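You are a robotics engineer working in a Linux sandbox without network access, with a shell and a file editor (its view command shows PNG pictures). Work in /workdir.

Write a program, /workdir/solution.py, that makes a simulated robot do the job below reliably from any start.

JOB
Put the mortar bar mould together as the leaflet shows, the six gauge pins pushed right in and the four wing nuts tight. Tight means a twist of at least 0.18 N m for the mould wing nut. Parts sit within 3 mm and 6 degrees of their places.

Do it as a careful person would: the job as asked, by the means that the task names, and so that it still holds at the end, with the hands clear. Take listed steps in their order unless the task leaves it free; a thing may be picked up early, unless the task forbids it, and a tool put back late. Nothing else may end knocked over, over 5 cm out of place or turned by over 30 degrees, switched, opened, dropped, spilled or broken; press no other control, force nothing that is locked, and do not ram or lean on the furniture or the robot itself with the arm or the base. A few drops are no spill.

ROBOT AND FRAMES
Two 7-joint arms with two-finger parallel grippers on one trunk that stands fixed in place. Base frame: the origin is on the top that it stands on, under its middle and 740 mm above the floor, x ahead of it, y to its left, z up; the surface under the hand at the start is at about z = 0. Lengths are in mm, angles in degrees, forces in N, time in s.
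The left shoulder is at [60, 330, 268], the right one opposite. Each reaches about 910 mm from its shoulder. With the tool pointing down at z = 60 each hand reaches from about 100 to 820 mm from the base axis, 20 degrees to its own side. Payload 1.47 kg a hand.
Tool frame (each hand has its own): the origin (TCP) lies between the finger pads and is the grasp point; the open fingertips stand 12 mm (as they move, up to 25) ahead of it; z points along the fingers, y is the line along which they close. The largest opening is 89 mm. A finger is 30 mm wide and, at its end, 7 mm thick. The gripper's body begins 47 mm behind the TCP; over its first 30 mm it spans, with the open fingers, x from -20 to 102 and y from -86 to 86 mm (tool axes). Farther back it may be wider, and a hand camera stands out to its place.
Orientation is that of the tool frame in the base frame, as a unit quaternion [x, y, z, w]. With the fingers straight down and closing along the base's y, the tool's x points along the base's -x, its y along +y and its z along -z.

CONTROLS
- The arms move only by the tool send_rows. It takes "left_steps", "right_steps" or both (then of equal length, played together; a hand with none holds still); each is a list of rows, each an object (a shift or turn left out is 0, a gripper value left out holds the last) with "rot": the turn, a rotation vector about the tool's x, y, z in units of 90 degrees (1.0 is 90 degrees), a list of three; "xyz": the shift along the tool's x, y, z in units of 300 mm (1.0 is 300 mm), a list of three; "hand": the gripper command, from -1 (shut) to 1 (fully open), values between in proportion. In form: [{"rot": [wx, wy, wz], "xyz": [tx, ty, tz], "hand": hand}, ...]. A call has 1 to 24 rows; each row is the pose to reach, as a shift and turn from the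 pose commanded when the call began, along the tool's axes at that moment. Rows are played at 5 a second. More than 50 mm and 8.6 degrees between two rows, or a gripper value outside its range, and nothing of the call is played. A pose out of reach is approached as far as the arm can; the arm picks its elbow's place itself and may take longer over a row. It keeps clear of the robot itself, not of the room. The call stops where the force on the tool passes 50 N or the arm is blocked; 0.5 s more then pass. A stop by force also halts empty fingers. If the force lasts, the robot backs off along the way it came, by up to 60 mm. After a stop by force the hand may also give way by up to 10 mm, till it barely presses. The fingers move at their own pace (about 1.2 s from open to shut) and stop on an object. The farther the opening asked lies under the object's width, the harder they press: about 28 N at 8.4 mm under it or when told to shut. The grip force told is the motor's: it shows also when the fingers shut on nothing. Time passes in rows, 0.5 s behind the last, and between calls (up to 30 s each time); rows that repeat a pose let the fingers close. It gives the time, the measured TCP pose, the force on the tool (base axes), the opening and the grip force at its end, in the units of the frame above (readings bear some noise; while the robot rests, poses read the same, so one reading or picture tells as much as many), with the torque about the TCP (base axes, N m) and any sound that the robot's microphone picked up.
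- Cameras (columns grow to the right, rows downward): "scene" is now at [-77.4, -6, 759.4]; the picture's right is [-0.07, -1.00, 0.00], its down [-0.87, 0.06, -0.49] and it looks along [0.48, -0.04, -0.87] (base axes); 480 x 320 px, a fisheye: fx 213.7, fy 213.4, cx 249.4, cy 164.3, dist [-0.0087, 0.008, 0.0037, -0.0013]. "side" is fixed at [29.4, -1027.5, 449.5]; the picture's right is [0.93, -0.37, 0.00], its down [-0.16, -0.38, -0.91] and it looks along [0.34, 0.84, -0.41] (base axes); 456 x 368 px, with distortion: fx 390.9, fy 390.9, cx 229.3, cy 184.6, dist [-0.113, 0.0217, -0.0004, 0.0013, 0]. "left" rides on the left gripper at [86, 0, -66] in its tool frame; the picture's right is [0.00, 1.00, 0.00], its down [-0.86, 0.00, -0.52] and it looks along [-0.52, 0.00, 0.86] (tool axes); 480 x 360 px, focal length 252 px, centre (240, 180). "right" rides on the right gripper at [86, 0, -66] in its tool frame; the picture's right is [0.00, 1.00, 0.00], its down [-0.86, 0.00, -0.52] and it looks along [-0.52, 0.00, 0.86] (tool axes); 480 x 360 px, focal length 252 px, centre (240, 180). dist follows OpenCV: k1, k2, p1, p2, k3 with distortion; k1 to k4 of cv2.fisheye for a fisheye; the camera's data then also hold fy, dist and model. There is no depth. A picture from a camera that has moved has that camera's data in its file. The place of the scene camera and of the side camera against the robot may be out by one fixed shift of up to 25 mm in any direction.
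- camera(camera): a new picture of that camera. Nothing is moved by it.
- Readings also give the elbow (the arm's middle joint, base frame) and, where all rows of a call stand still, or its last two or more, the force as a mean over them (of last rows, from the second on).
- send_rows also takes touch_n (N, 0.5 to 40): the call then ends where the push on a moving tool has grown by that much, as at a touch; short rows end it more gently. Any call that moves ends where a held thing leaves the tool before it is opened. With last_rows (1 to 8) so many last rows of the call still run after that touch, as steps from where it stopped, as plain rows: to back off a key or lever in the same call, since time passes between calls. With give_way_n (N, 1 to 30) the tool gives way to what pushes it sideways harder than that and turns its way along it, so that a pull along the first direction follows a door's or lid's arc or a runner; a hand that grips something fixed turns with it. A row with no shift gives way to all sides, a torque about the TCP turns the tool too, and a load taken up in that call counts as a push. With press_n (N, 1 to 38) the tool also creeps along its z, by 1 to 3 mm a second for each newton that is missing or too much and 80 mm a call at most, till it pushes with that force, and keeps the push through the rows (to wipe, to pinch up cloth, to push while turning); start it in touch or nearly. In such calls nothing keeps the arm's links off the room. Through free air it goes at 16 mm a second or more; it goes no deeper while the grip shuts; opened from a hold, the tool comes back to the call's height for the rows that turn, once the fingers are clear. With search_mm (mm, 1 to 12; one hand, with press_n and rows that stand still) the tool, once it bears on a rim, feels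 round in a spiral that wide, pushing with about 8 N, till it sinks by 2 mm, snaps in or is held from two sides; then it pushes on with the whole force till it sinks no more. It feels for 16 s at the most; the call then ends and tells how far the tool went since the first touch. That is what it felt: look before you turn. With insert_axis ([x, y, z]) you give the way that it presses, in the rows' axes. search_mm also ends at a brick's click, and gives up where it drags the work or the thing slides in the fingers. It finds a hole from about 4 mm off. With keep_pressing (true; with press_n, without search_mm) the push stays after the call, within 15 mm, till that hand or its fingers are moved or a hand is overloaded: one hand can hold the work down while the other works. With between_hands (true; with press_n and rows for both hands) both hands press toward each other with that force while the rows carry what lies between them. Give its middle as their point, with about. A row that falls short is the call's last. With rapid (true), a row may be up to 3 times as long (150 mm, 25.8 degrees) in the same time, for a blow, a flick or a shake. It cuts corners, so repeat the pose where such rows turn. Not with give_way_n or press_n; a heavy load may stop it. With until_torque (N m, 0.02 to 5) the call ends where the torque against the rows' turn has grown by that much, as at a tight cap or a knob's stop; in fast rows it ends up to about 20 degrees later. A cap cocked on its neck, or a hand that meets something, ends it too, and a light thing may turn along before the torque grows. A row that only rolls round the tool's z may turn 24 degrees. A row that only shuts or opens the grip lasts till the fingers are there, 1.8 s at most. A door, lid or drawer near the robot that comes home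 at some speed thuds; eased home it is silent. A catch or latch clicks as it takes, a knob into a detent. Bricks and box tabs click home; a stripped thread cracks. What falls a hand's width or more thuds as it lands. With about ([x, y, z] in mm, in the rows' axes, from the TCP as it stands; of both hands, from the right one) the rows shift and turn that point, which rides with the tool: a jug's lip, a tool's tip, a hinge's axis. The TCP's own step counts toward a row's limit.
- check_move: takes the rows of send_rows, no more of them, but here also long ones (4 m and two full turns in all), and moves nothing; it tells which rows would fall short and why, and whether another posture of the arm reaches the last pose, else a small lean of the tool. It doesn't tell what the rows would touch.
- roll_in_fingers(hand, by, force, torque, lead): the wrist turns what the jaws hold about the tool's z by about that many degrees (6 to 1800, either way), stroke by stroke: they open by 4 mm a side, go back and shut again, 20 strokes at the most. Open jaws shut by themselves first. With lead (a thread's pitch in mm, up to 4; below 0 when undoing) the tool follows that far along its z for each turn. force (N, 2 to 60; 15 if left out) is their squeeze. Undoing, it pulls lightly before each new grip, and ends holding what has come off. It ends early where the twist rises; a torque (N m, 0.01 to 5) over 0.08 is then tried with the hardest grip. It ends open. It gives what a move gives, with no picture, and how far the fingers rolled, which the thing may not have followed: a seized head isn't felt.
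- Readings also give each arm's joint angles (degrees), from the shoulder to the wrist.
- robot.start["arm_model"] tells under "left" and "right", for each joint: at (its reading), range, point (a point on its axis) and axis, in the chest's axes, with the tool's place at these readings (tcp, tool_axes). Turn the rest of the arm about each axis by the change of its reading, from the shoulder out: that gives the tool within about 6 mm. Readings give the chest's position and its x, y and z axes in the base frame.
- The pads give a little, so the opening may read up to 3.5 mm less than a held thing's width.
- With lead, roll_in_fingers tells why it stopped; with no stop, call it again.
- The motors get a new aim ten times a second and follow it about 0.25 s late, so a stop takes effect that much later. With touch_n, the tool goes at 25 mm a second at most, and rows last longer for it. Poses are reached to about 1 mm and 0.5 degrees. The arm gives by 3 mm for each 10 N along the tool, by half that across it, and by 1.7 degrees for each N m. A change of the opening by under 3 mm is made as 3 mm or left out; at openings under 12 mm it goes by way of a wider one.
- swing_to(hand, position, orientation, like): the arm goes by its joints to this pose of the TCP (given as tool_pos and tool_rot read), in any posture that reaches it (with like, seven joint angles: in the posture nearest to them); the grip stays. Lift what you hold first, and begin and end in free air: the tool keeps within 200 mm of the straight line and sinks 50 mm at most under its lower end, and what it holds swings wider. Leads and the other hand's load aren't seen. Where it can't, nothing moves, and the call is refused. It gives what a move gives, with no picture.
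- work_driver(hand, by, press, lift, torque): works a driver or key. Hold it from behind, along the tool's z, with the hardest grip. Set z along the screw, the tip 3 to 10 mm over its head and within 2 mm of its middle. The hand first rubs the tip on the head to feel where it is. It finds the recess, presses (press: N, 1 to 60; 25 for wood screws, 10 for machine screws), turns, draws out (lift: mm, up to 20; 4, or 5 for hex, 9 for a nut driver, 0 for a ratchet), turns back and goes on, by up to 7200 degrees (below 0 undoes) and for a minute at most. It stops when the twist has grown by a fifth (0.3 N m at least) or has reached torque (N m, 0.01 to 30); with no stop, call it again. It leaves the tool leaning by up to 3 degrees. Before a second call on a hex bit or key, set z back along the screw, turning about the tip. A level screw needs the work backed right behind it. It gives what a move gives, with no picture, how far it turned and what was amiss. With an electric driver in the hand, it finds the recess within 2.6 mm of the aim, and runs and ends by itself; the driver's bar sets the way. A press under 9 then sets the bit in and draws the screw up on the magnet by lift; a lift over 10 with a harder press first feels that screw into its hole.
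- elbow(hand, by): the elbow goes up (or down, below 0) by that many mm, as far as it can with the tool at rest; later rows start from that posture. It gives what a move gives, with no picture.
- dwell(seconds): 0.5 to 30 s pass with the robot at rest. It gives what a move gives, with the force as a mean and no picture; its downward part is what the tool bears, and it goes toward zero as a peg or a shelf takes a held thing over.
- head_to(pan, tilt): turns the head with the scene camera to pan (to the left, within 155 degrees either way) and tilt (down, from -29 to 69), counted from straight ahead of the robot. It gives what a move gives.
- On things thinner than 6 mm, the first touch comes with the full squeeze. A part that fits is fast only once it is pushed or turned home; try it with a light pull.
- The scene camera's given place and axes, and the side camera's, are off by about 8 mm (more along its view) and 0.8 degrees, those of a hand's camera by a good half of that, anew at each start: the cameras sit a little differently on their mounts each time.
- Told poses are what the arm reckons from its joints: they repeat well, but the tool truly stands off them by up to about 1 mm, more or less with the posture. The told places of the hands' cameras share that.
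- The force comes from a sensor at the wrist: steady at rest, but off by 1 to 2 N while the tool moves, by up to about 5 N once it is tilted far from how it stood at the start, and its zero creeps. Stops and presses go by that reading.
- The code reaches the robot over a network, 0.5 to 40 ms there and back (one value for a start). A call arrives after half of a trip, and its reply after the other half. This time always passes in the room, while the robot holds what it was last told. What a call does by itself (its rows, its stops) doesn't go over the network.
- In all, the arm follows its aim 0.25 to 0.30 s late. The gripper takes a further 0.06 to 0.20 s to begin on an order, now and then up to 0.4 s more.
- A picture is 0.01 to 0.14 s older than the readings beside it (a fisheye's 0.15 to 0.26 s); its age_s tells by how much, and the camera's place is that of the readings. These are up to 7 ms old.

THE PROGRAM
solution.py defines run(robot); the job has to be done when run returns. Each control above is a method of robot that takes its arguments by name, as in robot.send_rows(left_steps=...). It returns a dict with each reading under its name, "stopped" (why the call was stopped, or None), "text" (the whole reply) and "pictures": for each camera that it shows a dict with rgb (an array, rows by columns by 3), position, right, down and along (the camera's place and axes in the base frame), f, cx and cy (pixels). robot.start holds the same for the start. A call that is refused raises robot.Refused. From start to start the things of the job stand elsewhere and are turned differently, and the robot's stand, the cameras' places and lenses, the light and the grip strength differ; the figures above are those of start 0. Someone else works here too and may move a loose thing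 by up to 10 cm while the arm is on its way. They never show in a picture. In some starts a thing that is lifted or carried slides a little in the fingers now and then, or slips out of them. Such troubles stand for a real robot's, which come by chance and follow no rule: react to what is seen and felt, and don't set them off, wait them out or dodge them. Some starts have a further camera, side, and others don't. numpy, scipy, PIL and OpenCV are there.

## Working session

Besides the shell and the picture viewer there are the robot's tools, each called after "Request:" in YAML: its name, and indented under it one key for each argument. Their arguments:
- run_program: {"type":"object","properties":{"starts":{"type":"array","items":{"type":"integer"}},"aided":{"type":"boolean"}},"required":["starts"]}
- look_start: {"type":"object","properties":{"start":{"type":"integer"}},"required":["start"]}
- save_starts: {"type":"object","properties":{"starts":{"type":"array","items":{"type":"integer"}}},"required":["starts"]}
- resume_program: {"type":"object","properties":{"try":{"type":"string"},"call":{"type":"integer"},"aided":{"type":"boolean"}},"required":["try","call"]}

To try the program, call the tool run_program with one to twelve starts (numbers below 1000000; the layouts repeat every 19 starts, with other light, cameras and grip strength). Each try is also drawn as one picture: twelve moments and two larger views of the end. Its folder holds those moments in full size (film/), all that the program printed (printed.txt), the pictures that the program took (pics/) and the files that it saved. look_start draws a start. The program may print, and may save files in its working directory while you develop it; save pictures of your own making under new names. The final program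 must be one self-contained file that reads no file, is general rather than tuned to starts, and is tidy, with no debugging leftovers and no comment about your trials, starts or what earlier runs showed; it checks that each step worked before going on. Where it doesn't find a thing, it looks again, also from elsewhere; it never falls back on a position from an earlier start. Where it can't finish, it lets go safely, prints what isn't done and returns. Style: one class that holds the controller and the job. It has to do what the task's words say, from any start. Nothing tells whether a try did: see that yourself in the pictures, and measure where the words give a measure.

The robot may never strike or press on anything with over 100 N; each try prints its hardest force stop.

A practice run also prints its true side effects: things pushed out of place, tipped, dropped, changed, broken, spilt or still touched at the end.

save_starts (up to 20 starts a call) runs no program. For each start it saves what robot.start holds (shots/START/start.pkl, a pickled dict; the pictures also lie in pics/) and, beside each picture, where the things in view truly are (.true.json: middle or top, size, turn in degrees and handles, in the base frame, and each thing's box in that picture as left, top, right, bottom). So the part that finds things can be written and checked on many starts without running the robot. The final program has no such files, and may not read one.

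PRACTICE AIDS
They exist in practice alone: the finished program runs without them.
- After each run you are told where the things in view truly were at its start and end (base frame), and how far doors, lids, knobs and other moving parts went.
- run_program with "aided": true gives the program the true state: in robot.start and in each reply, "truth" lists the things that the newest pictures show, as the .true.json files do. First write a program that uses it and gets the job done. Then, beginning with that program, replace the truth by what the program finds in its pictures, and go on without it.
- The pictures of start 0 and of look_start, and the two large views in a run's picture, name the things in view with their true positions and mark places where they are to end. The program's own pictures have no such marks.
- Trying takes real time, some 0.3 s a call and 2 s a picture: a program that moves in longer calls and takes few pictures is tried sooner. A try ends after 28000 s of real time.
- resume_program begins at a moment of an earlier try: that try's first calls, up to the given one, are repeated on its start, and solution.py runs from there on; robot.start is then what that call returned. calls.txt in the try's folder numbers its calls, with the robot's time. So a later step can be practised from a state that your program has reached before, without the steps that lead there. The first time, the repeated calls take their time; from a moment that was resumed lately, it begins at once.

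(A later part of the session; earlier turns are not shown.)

```bash
cd /workdir/dev; cat h_main.py i_work.py
```

```text
# ---------------------------------------------------------------- the controller and the job

HANDS = ('left', 'right')
WIDE = 88.0
TRAVEL_FLOOR = 72.0
REST = np.array([90.0, 2, -84, 37, 0, 132, 0])


class Assembler:
    """Runs the robot and does the job; a step that goes wrong raises RuntimeError, and is tried anew after a look."""

    def __init__(self, robot):
        self.robot, self.now, self.hand = robot, robot.start, HANDS[0]
        chest = frame(self.now['chest position'], np.array(self.now['chest axes']).T)
        self.arms = {hand: arm_from(robot.start['arm_model'][hand], chest) for hand in HANDS}
        self.offsets = {hand: np.eye(4) for hand in HANDS}
        self.skew = dict(self.offsets)
        self.aims = {hand: self.tool(hand) for hand in HANDS}
        self.mounts = {hand: np.eye(4) for hand in HANDS}
        self.loads = {hand: None for hand in HANDS}
        self.tints = {hand: (0.3, 5.0) for hand in HANDS}
        self.failed = {hand: [] for hand in HANDS}
        self.base = self.home = self.leaflet = None
        self.base_lost, self.roomy, self.pulls, self.margin = False, set(), 0, 0.0
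        self.loose, self.leads, self.vain, self.spills, self.barren, self.hunts = [], [], [], [], [], 0
        self.fitted = {kind: set() for kind in COUNT}
        self.plates, self.tight, self.inspected = list(PLACES['plate']), set(), set()
        self.dice = np.random.default_rng(0)

    # ------------------------------------------------------------ readings and plain moves

    @property
    def aim(self):
        """The pose that the working hand was last told to take."""
        return self.aims[self.hand]

    @property
    def load(self):
        return self.loads[self.hand]

    def reading(self, name, hand=None):
        return np.array(self.now[f'{hand or self.hand}_{name}'], float)

    def tool(self, hand=None):
        """The measured pose, in the frame in which that hand's camera last told its place."""
        axes = Rotation.from_quat(self.reading('tool_rot', hand)).as_matrix()
        return self.skew[hand or self.hand] @ frame(self.reading('tool_pos', hand), axes)

    def play(self, poses, width=None, **options):
        """Send rows to the working hand; tells why they were stopped, if they were."""
        steps = [inv(self.aim) @ pose for pose in poses]
        rows = [{'xyz': (step[:3, 3] / 300).tolist(), 'rot': (rotvec(step) / 90).tolist()} for step in steps]
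        if width is not None:
            rows[0]['hand'] = float(np.clip(width / 44.5 - 1, -1, 1))
        self.now = self.robot.send_rows(**{f'{self.hand}_steps': rows}, **options)
        stopped = self.now['stopped'] or ('out of reach' if 'out of reach' in self.now['text'] else None)
        self.aims[self.hand] = self.tool() if stopped else poses[-1]
        if stopped == 'out of reach':
            self.failed[self.hand].append(self.reading('joint angles'))
        self.check_load()
        return stopped

    def is_holding(self):
        return self.reading('width') > 2 and self.reading('grip_force') > 4

    def check_load(self):
        if self.load and (not self.is_holding() or 'left the tool' in (self.now['stopped'] or '')):
            kind, self.loads[self.hand] = self.load.kind, None
            self.lose(self.tool())
            raise RuntimeError(f'the {kind} slipped out of the fingers')

    def lose(self, pose):
        """Note that a part has fallen from there."""
        self.leads.append(pose[:3, 3] * (1, 1, 0))
        self.spills, self.barren = self.leads[-1:], []

    def glide(self, goal, step=35.0, rest=0, **options):
        """Move in a straight line, by step mm a row, and stand for rest rows."""
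        count = int(max(gap(self.aim, goal) / step, swing_angle(self.aim, goal) / 8)) + 1
        poses = [blend(self.aim, goal, (i + 1) / count) for i in range(count)] + [goal] * rest
        for i in range(0, len(poses), 24):
            stopped = self.play(poses[i:i + 24], **options)
            if stopped:
                return stopped
        return None

    def jaws(self, width):
        if width == 0 or abs(width - self.reading('width')) > 3:
            self.play([self.aim], width)
        return float(self.reading('width'))

    # ------------------------------------------------------------ obstacles

    def room(self):
        solids = grown(POLE, 4)
        if self.leaflet is not None:
            leaflet = prism_solid(LEAFLET_SIDE, -214, 214, turn(x=90))
            solids += [planes @ inv(self.leaflet) for planes in grown([leaflet], 4) + WALLS]
        return grown(solids + PEDESTALS, self.margin)

    def mould(self, without=None):
        """Solids for the base and what is on it, but for one (kind, place)."""
        solids = [box_solid((-102, 102, -108, 108, 0, BASE_TOP), self.base)]
        for i, (x, y) in enumerate(STUDS):
            reach, top = (18, 74 if i in self.tight else 80) if i in self.fitted['nut'] else (3, STUD_TOP)
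            if without != ('nut', i) and (without is None or without[0] != 'plate'):
                box = (x - reach, x + reach, y - reach, y + reach, MOULD_TOP * (reach > 3), top)
                solids.append(box_solid(box, self.base))
        for kind, box in [(kind, BOXES[kind]) for kind in HALF] + [('pin', box) for box in PIN_BOXES]:
            solids += [box_solid(box, self.base @ PLACES[kind][i]) for i in self.fitted[kind] if without != (kind, i)]
        return solids

    def clutter(self, without=None):
        return [box_solid(BOXES[part.kind], part.pose) for part in self.loose if part is not without]

    @staticmethod
    def bulk(width, load=None):
        spheres = hand_spheres(width)
        return spheres if load is None else np.vstack([spheres, load_spheres(load.kind, load.grip)])

    def arm_spheres(self, hand, joints=None):
        """The whole arm with its load, as it stands or at other joint angles."""
        arm, spheres = self.arms[hand], self.bulk(self.reading('width', hand), self.loads[hand])
        joints = (self.reading('joint angles', hand) if joints is None else joints)[None]
        middles = np.vstack([link_spheres(arm, joints)[0], carry(tool_frames(arm, joints)[0], spheres[:, :3])])
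        return np.column_stack([middles, np.concatenate([arm.radii, spheres[:, 3]])])

    def arm_room(self, hand, joints, spheres, solids, other):
        """How far the arm's links keep from the solids, and all of it from itself and from the other arm."""
        arm = self.arms[hand]
        links, tool = link_spheres(arm, joints), carry_all(tool_frames(arm, joints), spheres[:, :3])
        upper, stout = arm.link <= 2, spheres[:, 3] >= 5
        everything = np.concatenate([links, tool[:, stout]], axis=1)
        radii = np.concatenate([arm.radii, spheres[stout, 3]])
        return np.min([clearance(links[:, 2:], arm.radii[2:], solids + [BENCH_TOP]) - 8,
                       sphere_gap(tool, spheres[:, 3], links[:, upper], arm.radii[upper]) - 12,
                       sphere_gap(everything, radii, other[:, :3], other[:, 3]) - 38], axis=0)

    def setbacks(self, hand, joints):
        """How often a move to about these postures has failed."""
        near = (np.abs(joints - failed)[:, :6].max(axis=1) < 12 for failed in self.failed[hand])
        return sum(near, np.zeros(len(joints)))

    # ------------------------------------------------------------ planning

    def stations(self, hand, chains, spheres, solids):
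        """For chains of tool poses, each passed in straight lines: a cost, and the joints at its first pose."""
        chains = np.asarray(chains)
        if len(chains) > 200:
            parts = [self.stations(hand, chains[i:i + 200], spheres, solids) for i in range(0, len(chains), 200)]
            return tuple(np.concatenate(results) for results in zip(*parts))
        costs, starts = np.full(len(chains), np.inf), np.zeros((len(chains), 7))
        arm, room = self.arms[hand], self.room()
        other = self.arm_spheres(HANDS[hand == 'left'], REST)
        middles = carry_all(chains, spheres[:, :3])
        space = clearance(middles, spheres[:, 3], solids + room + [BEHIND]).min(axis=1)
        good = (space > 0.5) & ((middles[..., 2] - spheres[:, 3]).min(axis=(1, 2)) > -1)
        good &= clearance(middles[:, 0], spheres[:, 3], room) > 5
        good &= np.linalg.norm(carry_all(chains[:, -1], [(0, 0, -247)])[:, 0] - arm.points[0], axis=1) < 730
        good = np.flatnonzero(good)
        if len(good) == 0:
            return costs, starts
        joints, real = postures(arm, chains[good, -1])
        owner, joints = np.repeat(good, real.shape[1])[real.ravel()], joints[real]
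        cost = np.maximum(10 - space[owner], 0) / 8
        for i in reversed(range(chains.shape[1])):
            joints, real = solve(arm, chains[owner, i], joints, 1 if i == chains.shape[1] - 1 else 5)
            cost = cost + np.where(real, strain(arm, joints), np.inf) / chains.shape[1]
            owner, joints, cost = (a[np.isfinite(cost)] for a in (owner, joints, cost))
            if len(owner) == 0:
                return costs, starts
            left = self.arm_room(hand, joints, spheres, solids + room, other)
            cost = cost + np.where(left > 5, np.maximum(45 - left, 0) / 30, np.inf) / chains.shape[1]
            cost = cost + 3 * self.setbacks(hand, joints)
        for k in np.argsort(-cost):
            costs[owner[k]], starts[owner[k]] = cost[k], joints[k]
        return costs, starts

    def route(self, goal):
        """Postures from here to the goal, such that the joints can go evenly from each to the next."""
        arm, start = self.arms[self.hand], self.reading('joint angles')
        spheres = self.bulk(self.reading('width'), self.load)
        solids = self.room() + grown([BENCH_TOP], TRAVEL_FLOOR)
        other = self.arm_spheres(HANDS[self.hand == 'left'])

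        def space(joints):
            tool = clearance(carry_all(tool_frames(arm, joints), spheres[:, :3]), spheres[:, 3], solids + [BEHIND])
            return np.minimum(tool, self.arm_room(self.hand, joints, spheres, solids, other))

        def clear(a, b):
            shares = np.linspace(0, 1, int(np.abs((b - a) * (1, 1, 1, 1, 0.6, 0.6, 0.3)).max() / 2.5) + 3)
            joints = a + np.outer(shares, b - a)
            left = space(joints)
            away = np.abs(joints[:, None, :6] - (start[:6], goal[:6])).max(axis=2)
            shunned = self.setbacks(self.hand, joints[away.min(axis=1) > 25]).any()
            return not shunned and bool(np.all(left > np.minimum((ends - 3 + away).min(axis=1), 20)))

        ends = space(np.array([start, goal]))
        if clear(start, goal):
            return [goal]
        trees = [[[start]], [[goal]]]
        for attempt in range(8):
            vias = start + self.dice.uniform(-0.1, 1.1, (400, 7)) * (goal - start)
            vias[::4], vias[1::4] = start, goal
            vias[:, :6] += self.dice.normal(size=(400, 6)) * self.dice.uniform(3, 30 + 5 * attempt, (400, 1))
            vias = vias[np.isfinite(strain(arm, vias))]
            vias = sorted(vias[space(vias) > 25], key=lambda v: np.linalg.norm(v - start) + np.linalg.norm(v - goal))
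            for via in vias[::1 + attempt % 3][:60]:
                ways = []
                for tree in trees:
                    near = sorted(tree[1:], key=lambda way: np.linalg.norm(way[-1] - via))
                    ways.append(next((way for way in tree[:1] + near[:2] if clear(way[-1], via)), None))
                    if ways[-1] is not None:
                        tree.append(ways[-1] + [via])
                if ways[0] is not None and ways[1] is not None:
                    return ways[0][1:] + [via] + ways[1][::-1]
        raise RuntimeError('no free way for the arm')

    def travel(self, joints, pose=None):
        """Swing the working arm to a posture, in stretches over which the tool keeps near a straight line."""
        arm = self.arms[self.hand]
        pending, detours = self.route(joints), 0
        while pending:
            start, goal = self.reading('joint angles'), pending[0]
            path = tool_frames(arm, start + np.outer(np.linspace(0, 1, 15), goal - start))[:, :3, 3]
            bow = np.linalg.norm(path - np.linspace(path[0], path[-1], 15), axis=1).max()
            if bow > 110 or path[:, 2].min() < min(path[0, 2], path[-1, 2]) - 30:
                pending.insert(0, (start + goal) / 2)
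                continue
            target = tool_frames(arm, goal[None])[0] if pose is None or len(pending) > 1 else pose
            told = inv(self.offsets[self.hand]) @ target
            try:
                self.now = self.robot.swing_to(hand=self.hand, position=told[:3, 3].tolist(), like=goal.tolist(),
                                               orientation=Rotation.from_matrix(told[:3, :3]).as_quat().tolist())
            except self.robot.Refused as refusal:
                if np.abs(goal - start).max() > 20:
                    pending.insert(0, (start + goal) / 2)
                    continue
                self.failed[self.hand] += [goal, joints]
                raise RuntimeError(f'swing refused: {refusal}') from None
            self.skew[self.hand] = self.offsets[self.hand]
            self.aims[self.hand] = self.tool() if self.now['stopped'] else target
            self.check_load()
            if self.now['stopped']:
                self.failed[self.hand] += [self.reading('joint angles'), joints]
                raise RuntimeError(f'swing {self.now["stopped"]}')
            pending.pop(0)
            if pending and np.abs(self.reading('joint angles') - goal).max() > 8:
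                pending, detours = self.route(joints), detours + 1
                if detours > 5:
                    raise RuntimeError('the arm does not take the postures asked for')

    def park(self):
        joints = self.reading('joint angles')
        if np.abs(joints - REST)[:6].max() > 12:
            self.travel(np.append(REST[:6], np.clip(joints[6], -90, 90)))

    def use(self, hand):
        if hand != self.hand:
            self.park()
            self.hand = hand

    def effort(self, hand, joints):
        """A cost for getting that hand to these postures."""
        return np.abs(joints - self.reading('joint angles', hand)).max(axis=-1) / 300 + 0.5 * (hand != self.hand)

    # ------------------------------------------------------------ looking

    def look(self):
        """A picture from the working hand, with the robot masked out."""
        picture = self.robot.camera(camera=self.hand)['pictures'][self.hand]
        view = make_view(picture, self.mounts[self.hand], self.offsets[self.hand])
        view.width = float(self.reading('width'))
        drift = view.tool @ inv(self.tool())
        self.skew[self.hand], self.aims[self.hand] = drift @ self.skew[self.hand], view.tool
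        self.mask(view)
        return view

    def mask(self, view):
        view.free[:] = 1
        for box in finger_boxes(view.width):
            cover(view, carry(view.tool, box_corners(np.add(box, (-1, 1) * 3))))
< truncated lines 284-422 >
... LEAFLET_SHEET, rough.pose, rough.pose[:3, 3], [], (8, 8, 3, 0.5), (8, 5, 3, 2))
        if rough.match > 0.3:
            self.leaflet = sheet.pose if sheet.score > 0.4 else rough.pose

    def take_stock(self, view, around=None):
        """Bring the list of loose parts up to date with a picture."""
        self.mask_bench(view)
        blockers = self.mould()
        bars = find_bars(view, blockers, around)
        blockers = blockers + [box_solid(BOXES[bar.kind], bar.pose) for bar in bars]
        fallen = ('pin' if self.vacant('pin') else 'nut') if self.spills else None
        brass = find_brass(view, blockers, around, fallen)
        for part in filter(self.on_bench, bars + brass):
            part.spot = middle(part.kind, part.pose)
            if part.odd and any(np.linalg.norm(spot - part.spot) < 20 for spot in self.barren):
                continue
            part.misses = sum(np.linalg.norm((tried[:3, 3] - part.spot)[:2]) < 30 for tried in self.vain)
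            part.trust = part.merit * part.whole * min(1.0, 300 / np.linalg.norm(part.spot - view.camera[:3, 3])) ** 0.5
            rivals = [old for old in self.loose if overlap(old, part)]
            if all(part.trust > 0.9 * old.trust for old in rivals) and part.trust > 0.35:
                self.loose = [old for old in self.loose if all(old is not rival for rival in rivals)] + [part]

    def look_down(self, spot):
        """Take stock from steeply above a spot, from where the mould hides the least of it."""
        ring, solids = spot + lift(ngon(14, 12), 2), grown(self.mould()[1:], 2)

        def liking(pose):
            eye = (pose @ CAMERA_MOUNT)[:3, 3]
            slant = np.linalg.norm((eye - spot)[:2]) / 50
            return self.dice.uniform(0, 1) + slant + 8 * np.mean(hidden(ring, eye, solids))

        view = self.look_at(spot, (220, 270), (0, 11, 22, 33, 44), liking)
        self.sight_mould(view, needed=False)
        self.take_stock(view, spot)
        return view

    def on_bench(self, part, margin=0.0):
        spot = carry(inv(self.leaflet), middle(part.kind, part.pose))[:2]
        return bool(np.all((spot > BENCH[0] + margin) & (spot < BENCH[2] - margin)))

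    def missing(self, kind):
        """How many parts of a kind are unaccounted for."""
        return COUNT[kind] - len(self.fitted[kind]) - sum(part.kind == kind for part in self.loose)

    def search(self, enough, limit=14):
        """Look over the bench, each time where the least has been seen, till enough() parts are known."""
        leads, self.leads = self.leads, []
        if self.spills and leads and not enough():
            self.look_down(leads[-1])
        if enough():
            return
        cells = carry(self.leaflet, plane_grid((-590, 190), (-620, 630), 20.0, 6).reshape(-1, 3))
        under = np.all(np.abs(carry(inv(self.base), cells)[:, :2]) < 110, axis=1)
        behind = np.all(np.abs(carry(inv(self.leaflet), cells)[:, :2] - (100, 0)) < (100, 210), axis=1)
        cells[under] += BASE_TOP * UP
        interest = sum(np.exp(-0.5 * (np.linalg.norm((cells - spot)[:, :2], axis=1) / reach) ** 2) / reach ** 2
                       for spot, reach in [(self.base[:3, 3], 330)] + [(lead, 90) for lead in leads + self.spills])
        interest *= ~behind * np.where(under, 3 * len(self.spills), 1)
        grid = plane_grid((-520, 100), (-525, 530), 150.0).reshape(-1, 3)
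        targets = np.vstack([carry(self.leaflet, grid + (*self.dice.uniform(-40, 40, 2), 0)), self.base[:3, 3]])
        options = []
        for hand in HANDS:
            poses, costs, joints = self.viewpoints(hand, targets, (340,), (18, 36), range(0, 360, 60))
            for i in np.flatnonzero(costs < 3):
                options.append(Bag(hand=hand, pose=poses[i], cost=costs[i], joints=joints[i],
                                   sight=self.sight(poses[i] @ CAMERA_MOUNT, cells)))
        for _ in range(limit):
            if enough() or not options:
                return
            best = max(options, key=lambda o: interest @ o.sight / (4 + o.cost + 2 * self.effort(o.hand, o.joints)))
            options = [option for option in options if option is not best]
            try:
                self.use(best.hand)
                self.jaws(WIDE)
                self.travel(best.joints, best.pose)
            except RuntimeError:
                continue
            view = self.look()
            self.take_stock(view)
            interest = interest * np.where(best.sight & (read(view, view.plain, cells)[0] > 0.5), 0.2, 1.0)

    def sight(self, camera, points):
        """Which points a hand camera would show well."""
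        x, y, z = carry(inv(camera), points).T
        good = (np.abs(x) < 0.8 * z) & (y > -0.55 * z) & (y < 0.25 * z)
        good &= np.linalg.norm(points[:, :2] - camera[:2, 3], axis=1) < 0.9 * camera[2, 3]
        good[good] = ~hidden(points[good], camera[:3, 3], grown(self.room(), 7) + self.mould(), margin=3)
        return good

    # ------------------------------------------------------------ picking up and setting down

    def move(self, goal, **options):
        stopped = self.glide(goal, **options)
        if stopped:
            raise RuntimeError(f'a move was cut short: {stopped}')

    def locate(self, part):
        """Look for a part where it was seen last; forget it if it is no longer there."""
        view, solids = self.look(), self.mould() + self.clutter(part)
        self.mask_bench(view)
        part.misses += 1
        seen = fit_flat(view, part.kind, part.pose, solids, (4, 4, 4, 0.3), (7, 5, 3, 2, 1.5))
        if part.kind in HALF and bar_merit(view, part.kind, seen.pose, solids, 0) > 0.45:
            part.pose = seen.pose
            return part
        self.loose = [other for other in self.loose if other is not part]
        self.take_stock(view, part.spot)
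        other = next((other for other in self.loose if np.linalg.norm(other.spot - part.spot) < 12), None)
        if part.kind not in HALF and seen.score > max(0.65, other.score + 0.1 if other else 0):
            part.pose = seen.pose
            self.loose = [rest for rest in self.loose if rest is not other] + [part]
            return part
        if other is not None and stance(other) == stance(part):
            twins = [other.pose] + [other.pose @ turn(z=180)] * (part.kind in ('wall', 'nut'))
            other.pose, other.misses = min(twins, key=lambda pose: swing_angle(pose, part.pose)), part.misses
            if swing_angle(other.pose, part.pose) < 20:
                return other
        self.leads.append(part.spot)
        raise RuntimeError(f'the {part.kind} is not where it was')

    def level_wings(self, pose, option):
        """Press a lying nut level by the roots of its wings, since slanted ones twist out from between the pads."""
        goal = pose @ inv(option.grip)
        edge = carry(goal, (-15 * np.sign(option.pitch), 0, fingertip(17)))
        press = shift(*(carry(pose, (0, 0, 6.5)) - edge)) @ goal
        self.jaws(17)
        self.move(shift(z=14) @ press, step=8)
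        self.glide(press, step=2, touch_n=6)
        self.move(shift(z=10) @ press, step=2)
        self.jaws(option.opening)
        self.move(shift(z=15) @ goal, step=8)

    def grasp(self, pick):
        """Go to a part, look closely and shut the fingers on it."""
        option = pick.hold
        self.vain.append(pick.part.pose @ inv(option.grip))
        self.use(pick.hand)
        self.jaws(option.opening + 20)
        self.travel(pick.joints, HOVER @ pick.part.pose @ inv(option.grip))
        part = self.locate(pick.part)
        solids = self.mould() + self.clutter(part)
        if not np.isfinite(self.takes(self.hand, [option], [part.pose], grown(solids, -2))[0][0, 0]):
            raise RuntimeError(f'something is in the way of the {part.kind}')
        self.jaws(option.opening)
        self.move(shift(z=40) @ part.pose @ inv(option.grip), step=20, rest=1)
        view = self.look()
        self.mask_bench(view)
        guesses = [] if part.kind in HALF else find_brass(view, solids, part.spot)
        guesses = [guess.pose for guess in guesses + [part] if guess.kind == part.kind
                   and gap(guess.pose, part.pose) < 8 and swing_angle(guess.pose, part.pose) < 20]
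        seen = max((fit_flat(view, part.kind, pose, solids, (3, 3, 4, 0.3), (6, 4, 3, 2, 1.5)) for pose in guesses),
                   key=lambda found: found.score)
        if part.kind == 'plate' and groove_side(view, seen.pose) < 0:
            part.pose = seen.pose @ turn(z=180)
            raise RuntimeError('the plate stands the other way round')
        if seen.score < 0.4:
            raise RuntimeError(f'the {part.kind} is not clear to see')
        part.pose = seen.pose
        goal = part.pose @ inv(option.grip)
        self.move(shift(z=32) @ goal, step=10)
        if stance(part) == 'lying nut' and option.final:
            self.level_wings(part.pose, option)
        self.move(goal, step=5, touch_n=6)
        # Fingers that have little way left to go can't flick a small part off if it slips.
        width = self.jaws(0 if part.kind in HALF else option.width - 3.2)
        if abs(width - option.width) > 2.5 or not self.is_holding():
            self.jaws(option.opening)
            raise RuntimeError(f'the {part.kind} was not caught')
        self.vain.pop()
        return part

    def note_load(self, part, option):
        self.loose = [other for other in self.loose if other is not part]
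        self.loads[self.hand] = Bag(**vars(option), meant=option, kind=part.kind, stance=stance(part),
                                    misses=part.misses, tries=0, astray=False)
        self.load.grip = self.load.taken = inv(self.tool()) @ part.pose

    def pick_up(self, pick):
        self.note_load(self.grasp(pick), pick.hold)
        self.move(HOVER @ self.aim, step=15)
        self.sight_load(self.look(), fresh=True)

    def drag(self, pick):
        part = self.grasp(pick)
        part.pose = part.pose @ pick.slide
        part.spot = middle(part.kind, part.pose)
        self.glide(part.pose @ inv(pick.hold.grip), step=5, touch_n=15)
        self.jaws(pick.hold.opening)
        self.move(HOVER @ self.aim)

    def retrieve(self, part):
        """Get a small part that can't be taken in the usual ways out into the open."""
        self.loose, self.vain = [other for other in self.loose if other is not part], []
        blobs = find_blobs(self.look_down(part.spot), part.spot)
        blob = min(blobs, key=lambda blob: np.linalg.norm((blob.spot - part.spot)[:2]), default=None)
        if blob is None or np.linalg.norm((blob.spot - part.spot)[:2]) > 45:
            self.barren.append(part.spot)
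            raise RuntimeError(f'the {part.kind} is not where it was')
        self.loose = [other for other in self.loose if other.kind in HALF
                      or np.linalg.norm((blob.points - other.spot)[:, :2], axis=1).min() > 12]
        self.lose(frame(blob.spot))
        pick = self.plan_retrieval(blob)
        above, near, *_, goal = reach_in(inv(pick.hold.grip))
        self.use(pick.hand)
        self.jaws(pick.hold.opening)
        self.travel(pick.joints, above)
        self.move(near, step=10, touch_n=8)
        touched = self.glide(goal @ shift(z=7 * (pick.way is not None and pick.hold.raking)), step=2, touch_n=4)
        if pick.way is None:
            self.pinch(heap(part.kind, blob), pick.hold)
        else:
            self.move(shift(z=-1.5 * bool(touched)) @ self.aim, rest=1)
            self.glide(shift(*pick.way) @ self.aim, step=2.5, touch_n=12)
            self.leads[-1] = blob.spot + pick.way / 2
            for pose in reach_in(self.aim)[1::-1]:
                self.move(pose, step=10, touch_n=10)

    def pinch(self, part, option):
        """Shut the fingers little by little on whatever is between them, and draw it out."""
        for width in np.append(np.arange(option.opening - 6, 11, -6), 0):
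            self.jaws(width)
            if self.is_holding():
                break
        else:
            raise RuntimeError(f'the {part.kind} was not caught')
        self.jaws(width - 4 if width > 16 else 0)
        part.misses = 0
        self.note_load(part, option)
        self.load.astray = True
        for pose in reach_in(self.aim)[1::-1]:
            self.move(pose, step=5, touch_n=10)

    def haul(self, way):
        """Draw what the fingers hold along the bench, without bearing down on it."""
        goal, free = self.tool()[:3, 3] + way, self.reading('ft_force')
        for _ in range(45):
            left, force = (goal - self.tool()[:3, 3]) * (1, 1, 0), self.reading('ft_force') - free
            if np.linalg.norm(left) < 2 or np.linalg.norm(force) > 40:
                break
            self.move(shift(*2.5 * unit(left) + np.clip(0.2 * (force[2] + 3), -2, 2) * UP) @ self.aim, rest=1)
        self.move(self.tool(), step=3)

    def make_room(self, kind):
        """Before the parts of a kind go on, pull the base a little aside if it stands too cramped."""
        pull = self.plan_pull() if self.pulls < 6 else None
        if pull is None:
            self.roomy.add(kind)
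            return
        self.pulls += 1
        self.use(pull.hand)
        self.jaws(30)
        self.travel(pull.joints, HOVER @ self.base @ pull.tool)
        self.sight_mould(self.look())
        self.move(shift(z=30) @ self.base @ pull.tool, step=15)
        self.move(self.base @ pull.tool, step=5, touch_n=6)
        self.jaws(0)
        self.base, self.base_lost = pull.end, True
        self.haul(pull.way)
        self.jaws(30)
        self.move(HOVER @ self.aim, step=15)

    def let_go(self):
        load, self.loads[self.hand] = self.load, None
        self.jaws(load.opening)

    def set_aside(self):
        """Set the load down on a free spot, to take it anew; a lying nut is tipped till it drops onto its hub."""
        load = self.load
        ways = [('nut', lean) for lean in NUT_TIPPED if load.stance == 'lying nut' and load.final and not load.astray]
        ways.append((load.stance if load.stance in HOLDS else load.kind, np.eye(4)))
        spot = next(filter(None, itertools.starmap(self.plan_relay, ways)), None)
        if spot is None:
            raise RuntimeError(f'no free spot for the {load.kind}')
        if spot.cost >= 20:
            self.roomy.discard(load.kind)
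        release = spot.pose @ spot.lean
        self.travel(spot.joints, HOVER @ release @ inv(load.grip))
        self.sight_load(self.look())
        self.move(shift(z=45 if load.astray else 12) @ release @ inv(load.grip), step=15)
        self.glide(shift(z=-0.3) @ release @ inv(load.grip), step=1 + load.astray, touch_n=4)
        self.let_go()
        self.loose.append(Bag(kind=load.kind, pose=spot.pose, spot=middle(load.kind, spot.pose), trust=0.8,
                              score=0.0, odd=False, misses=max(load.misses - 1, 0)))
        self.move(HOVER @ self.aim)
```

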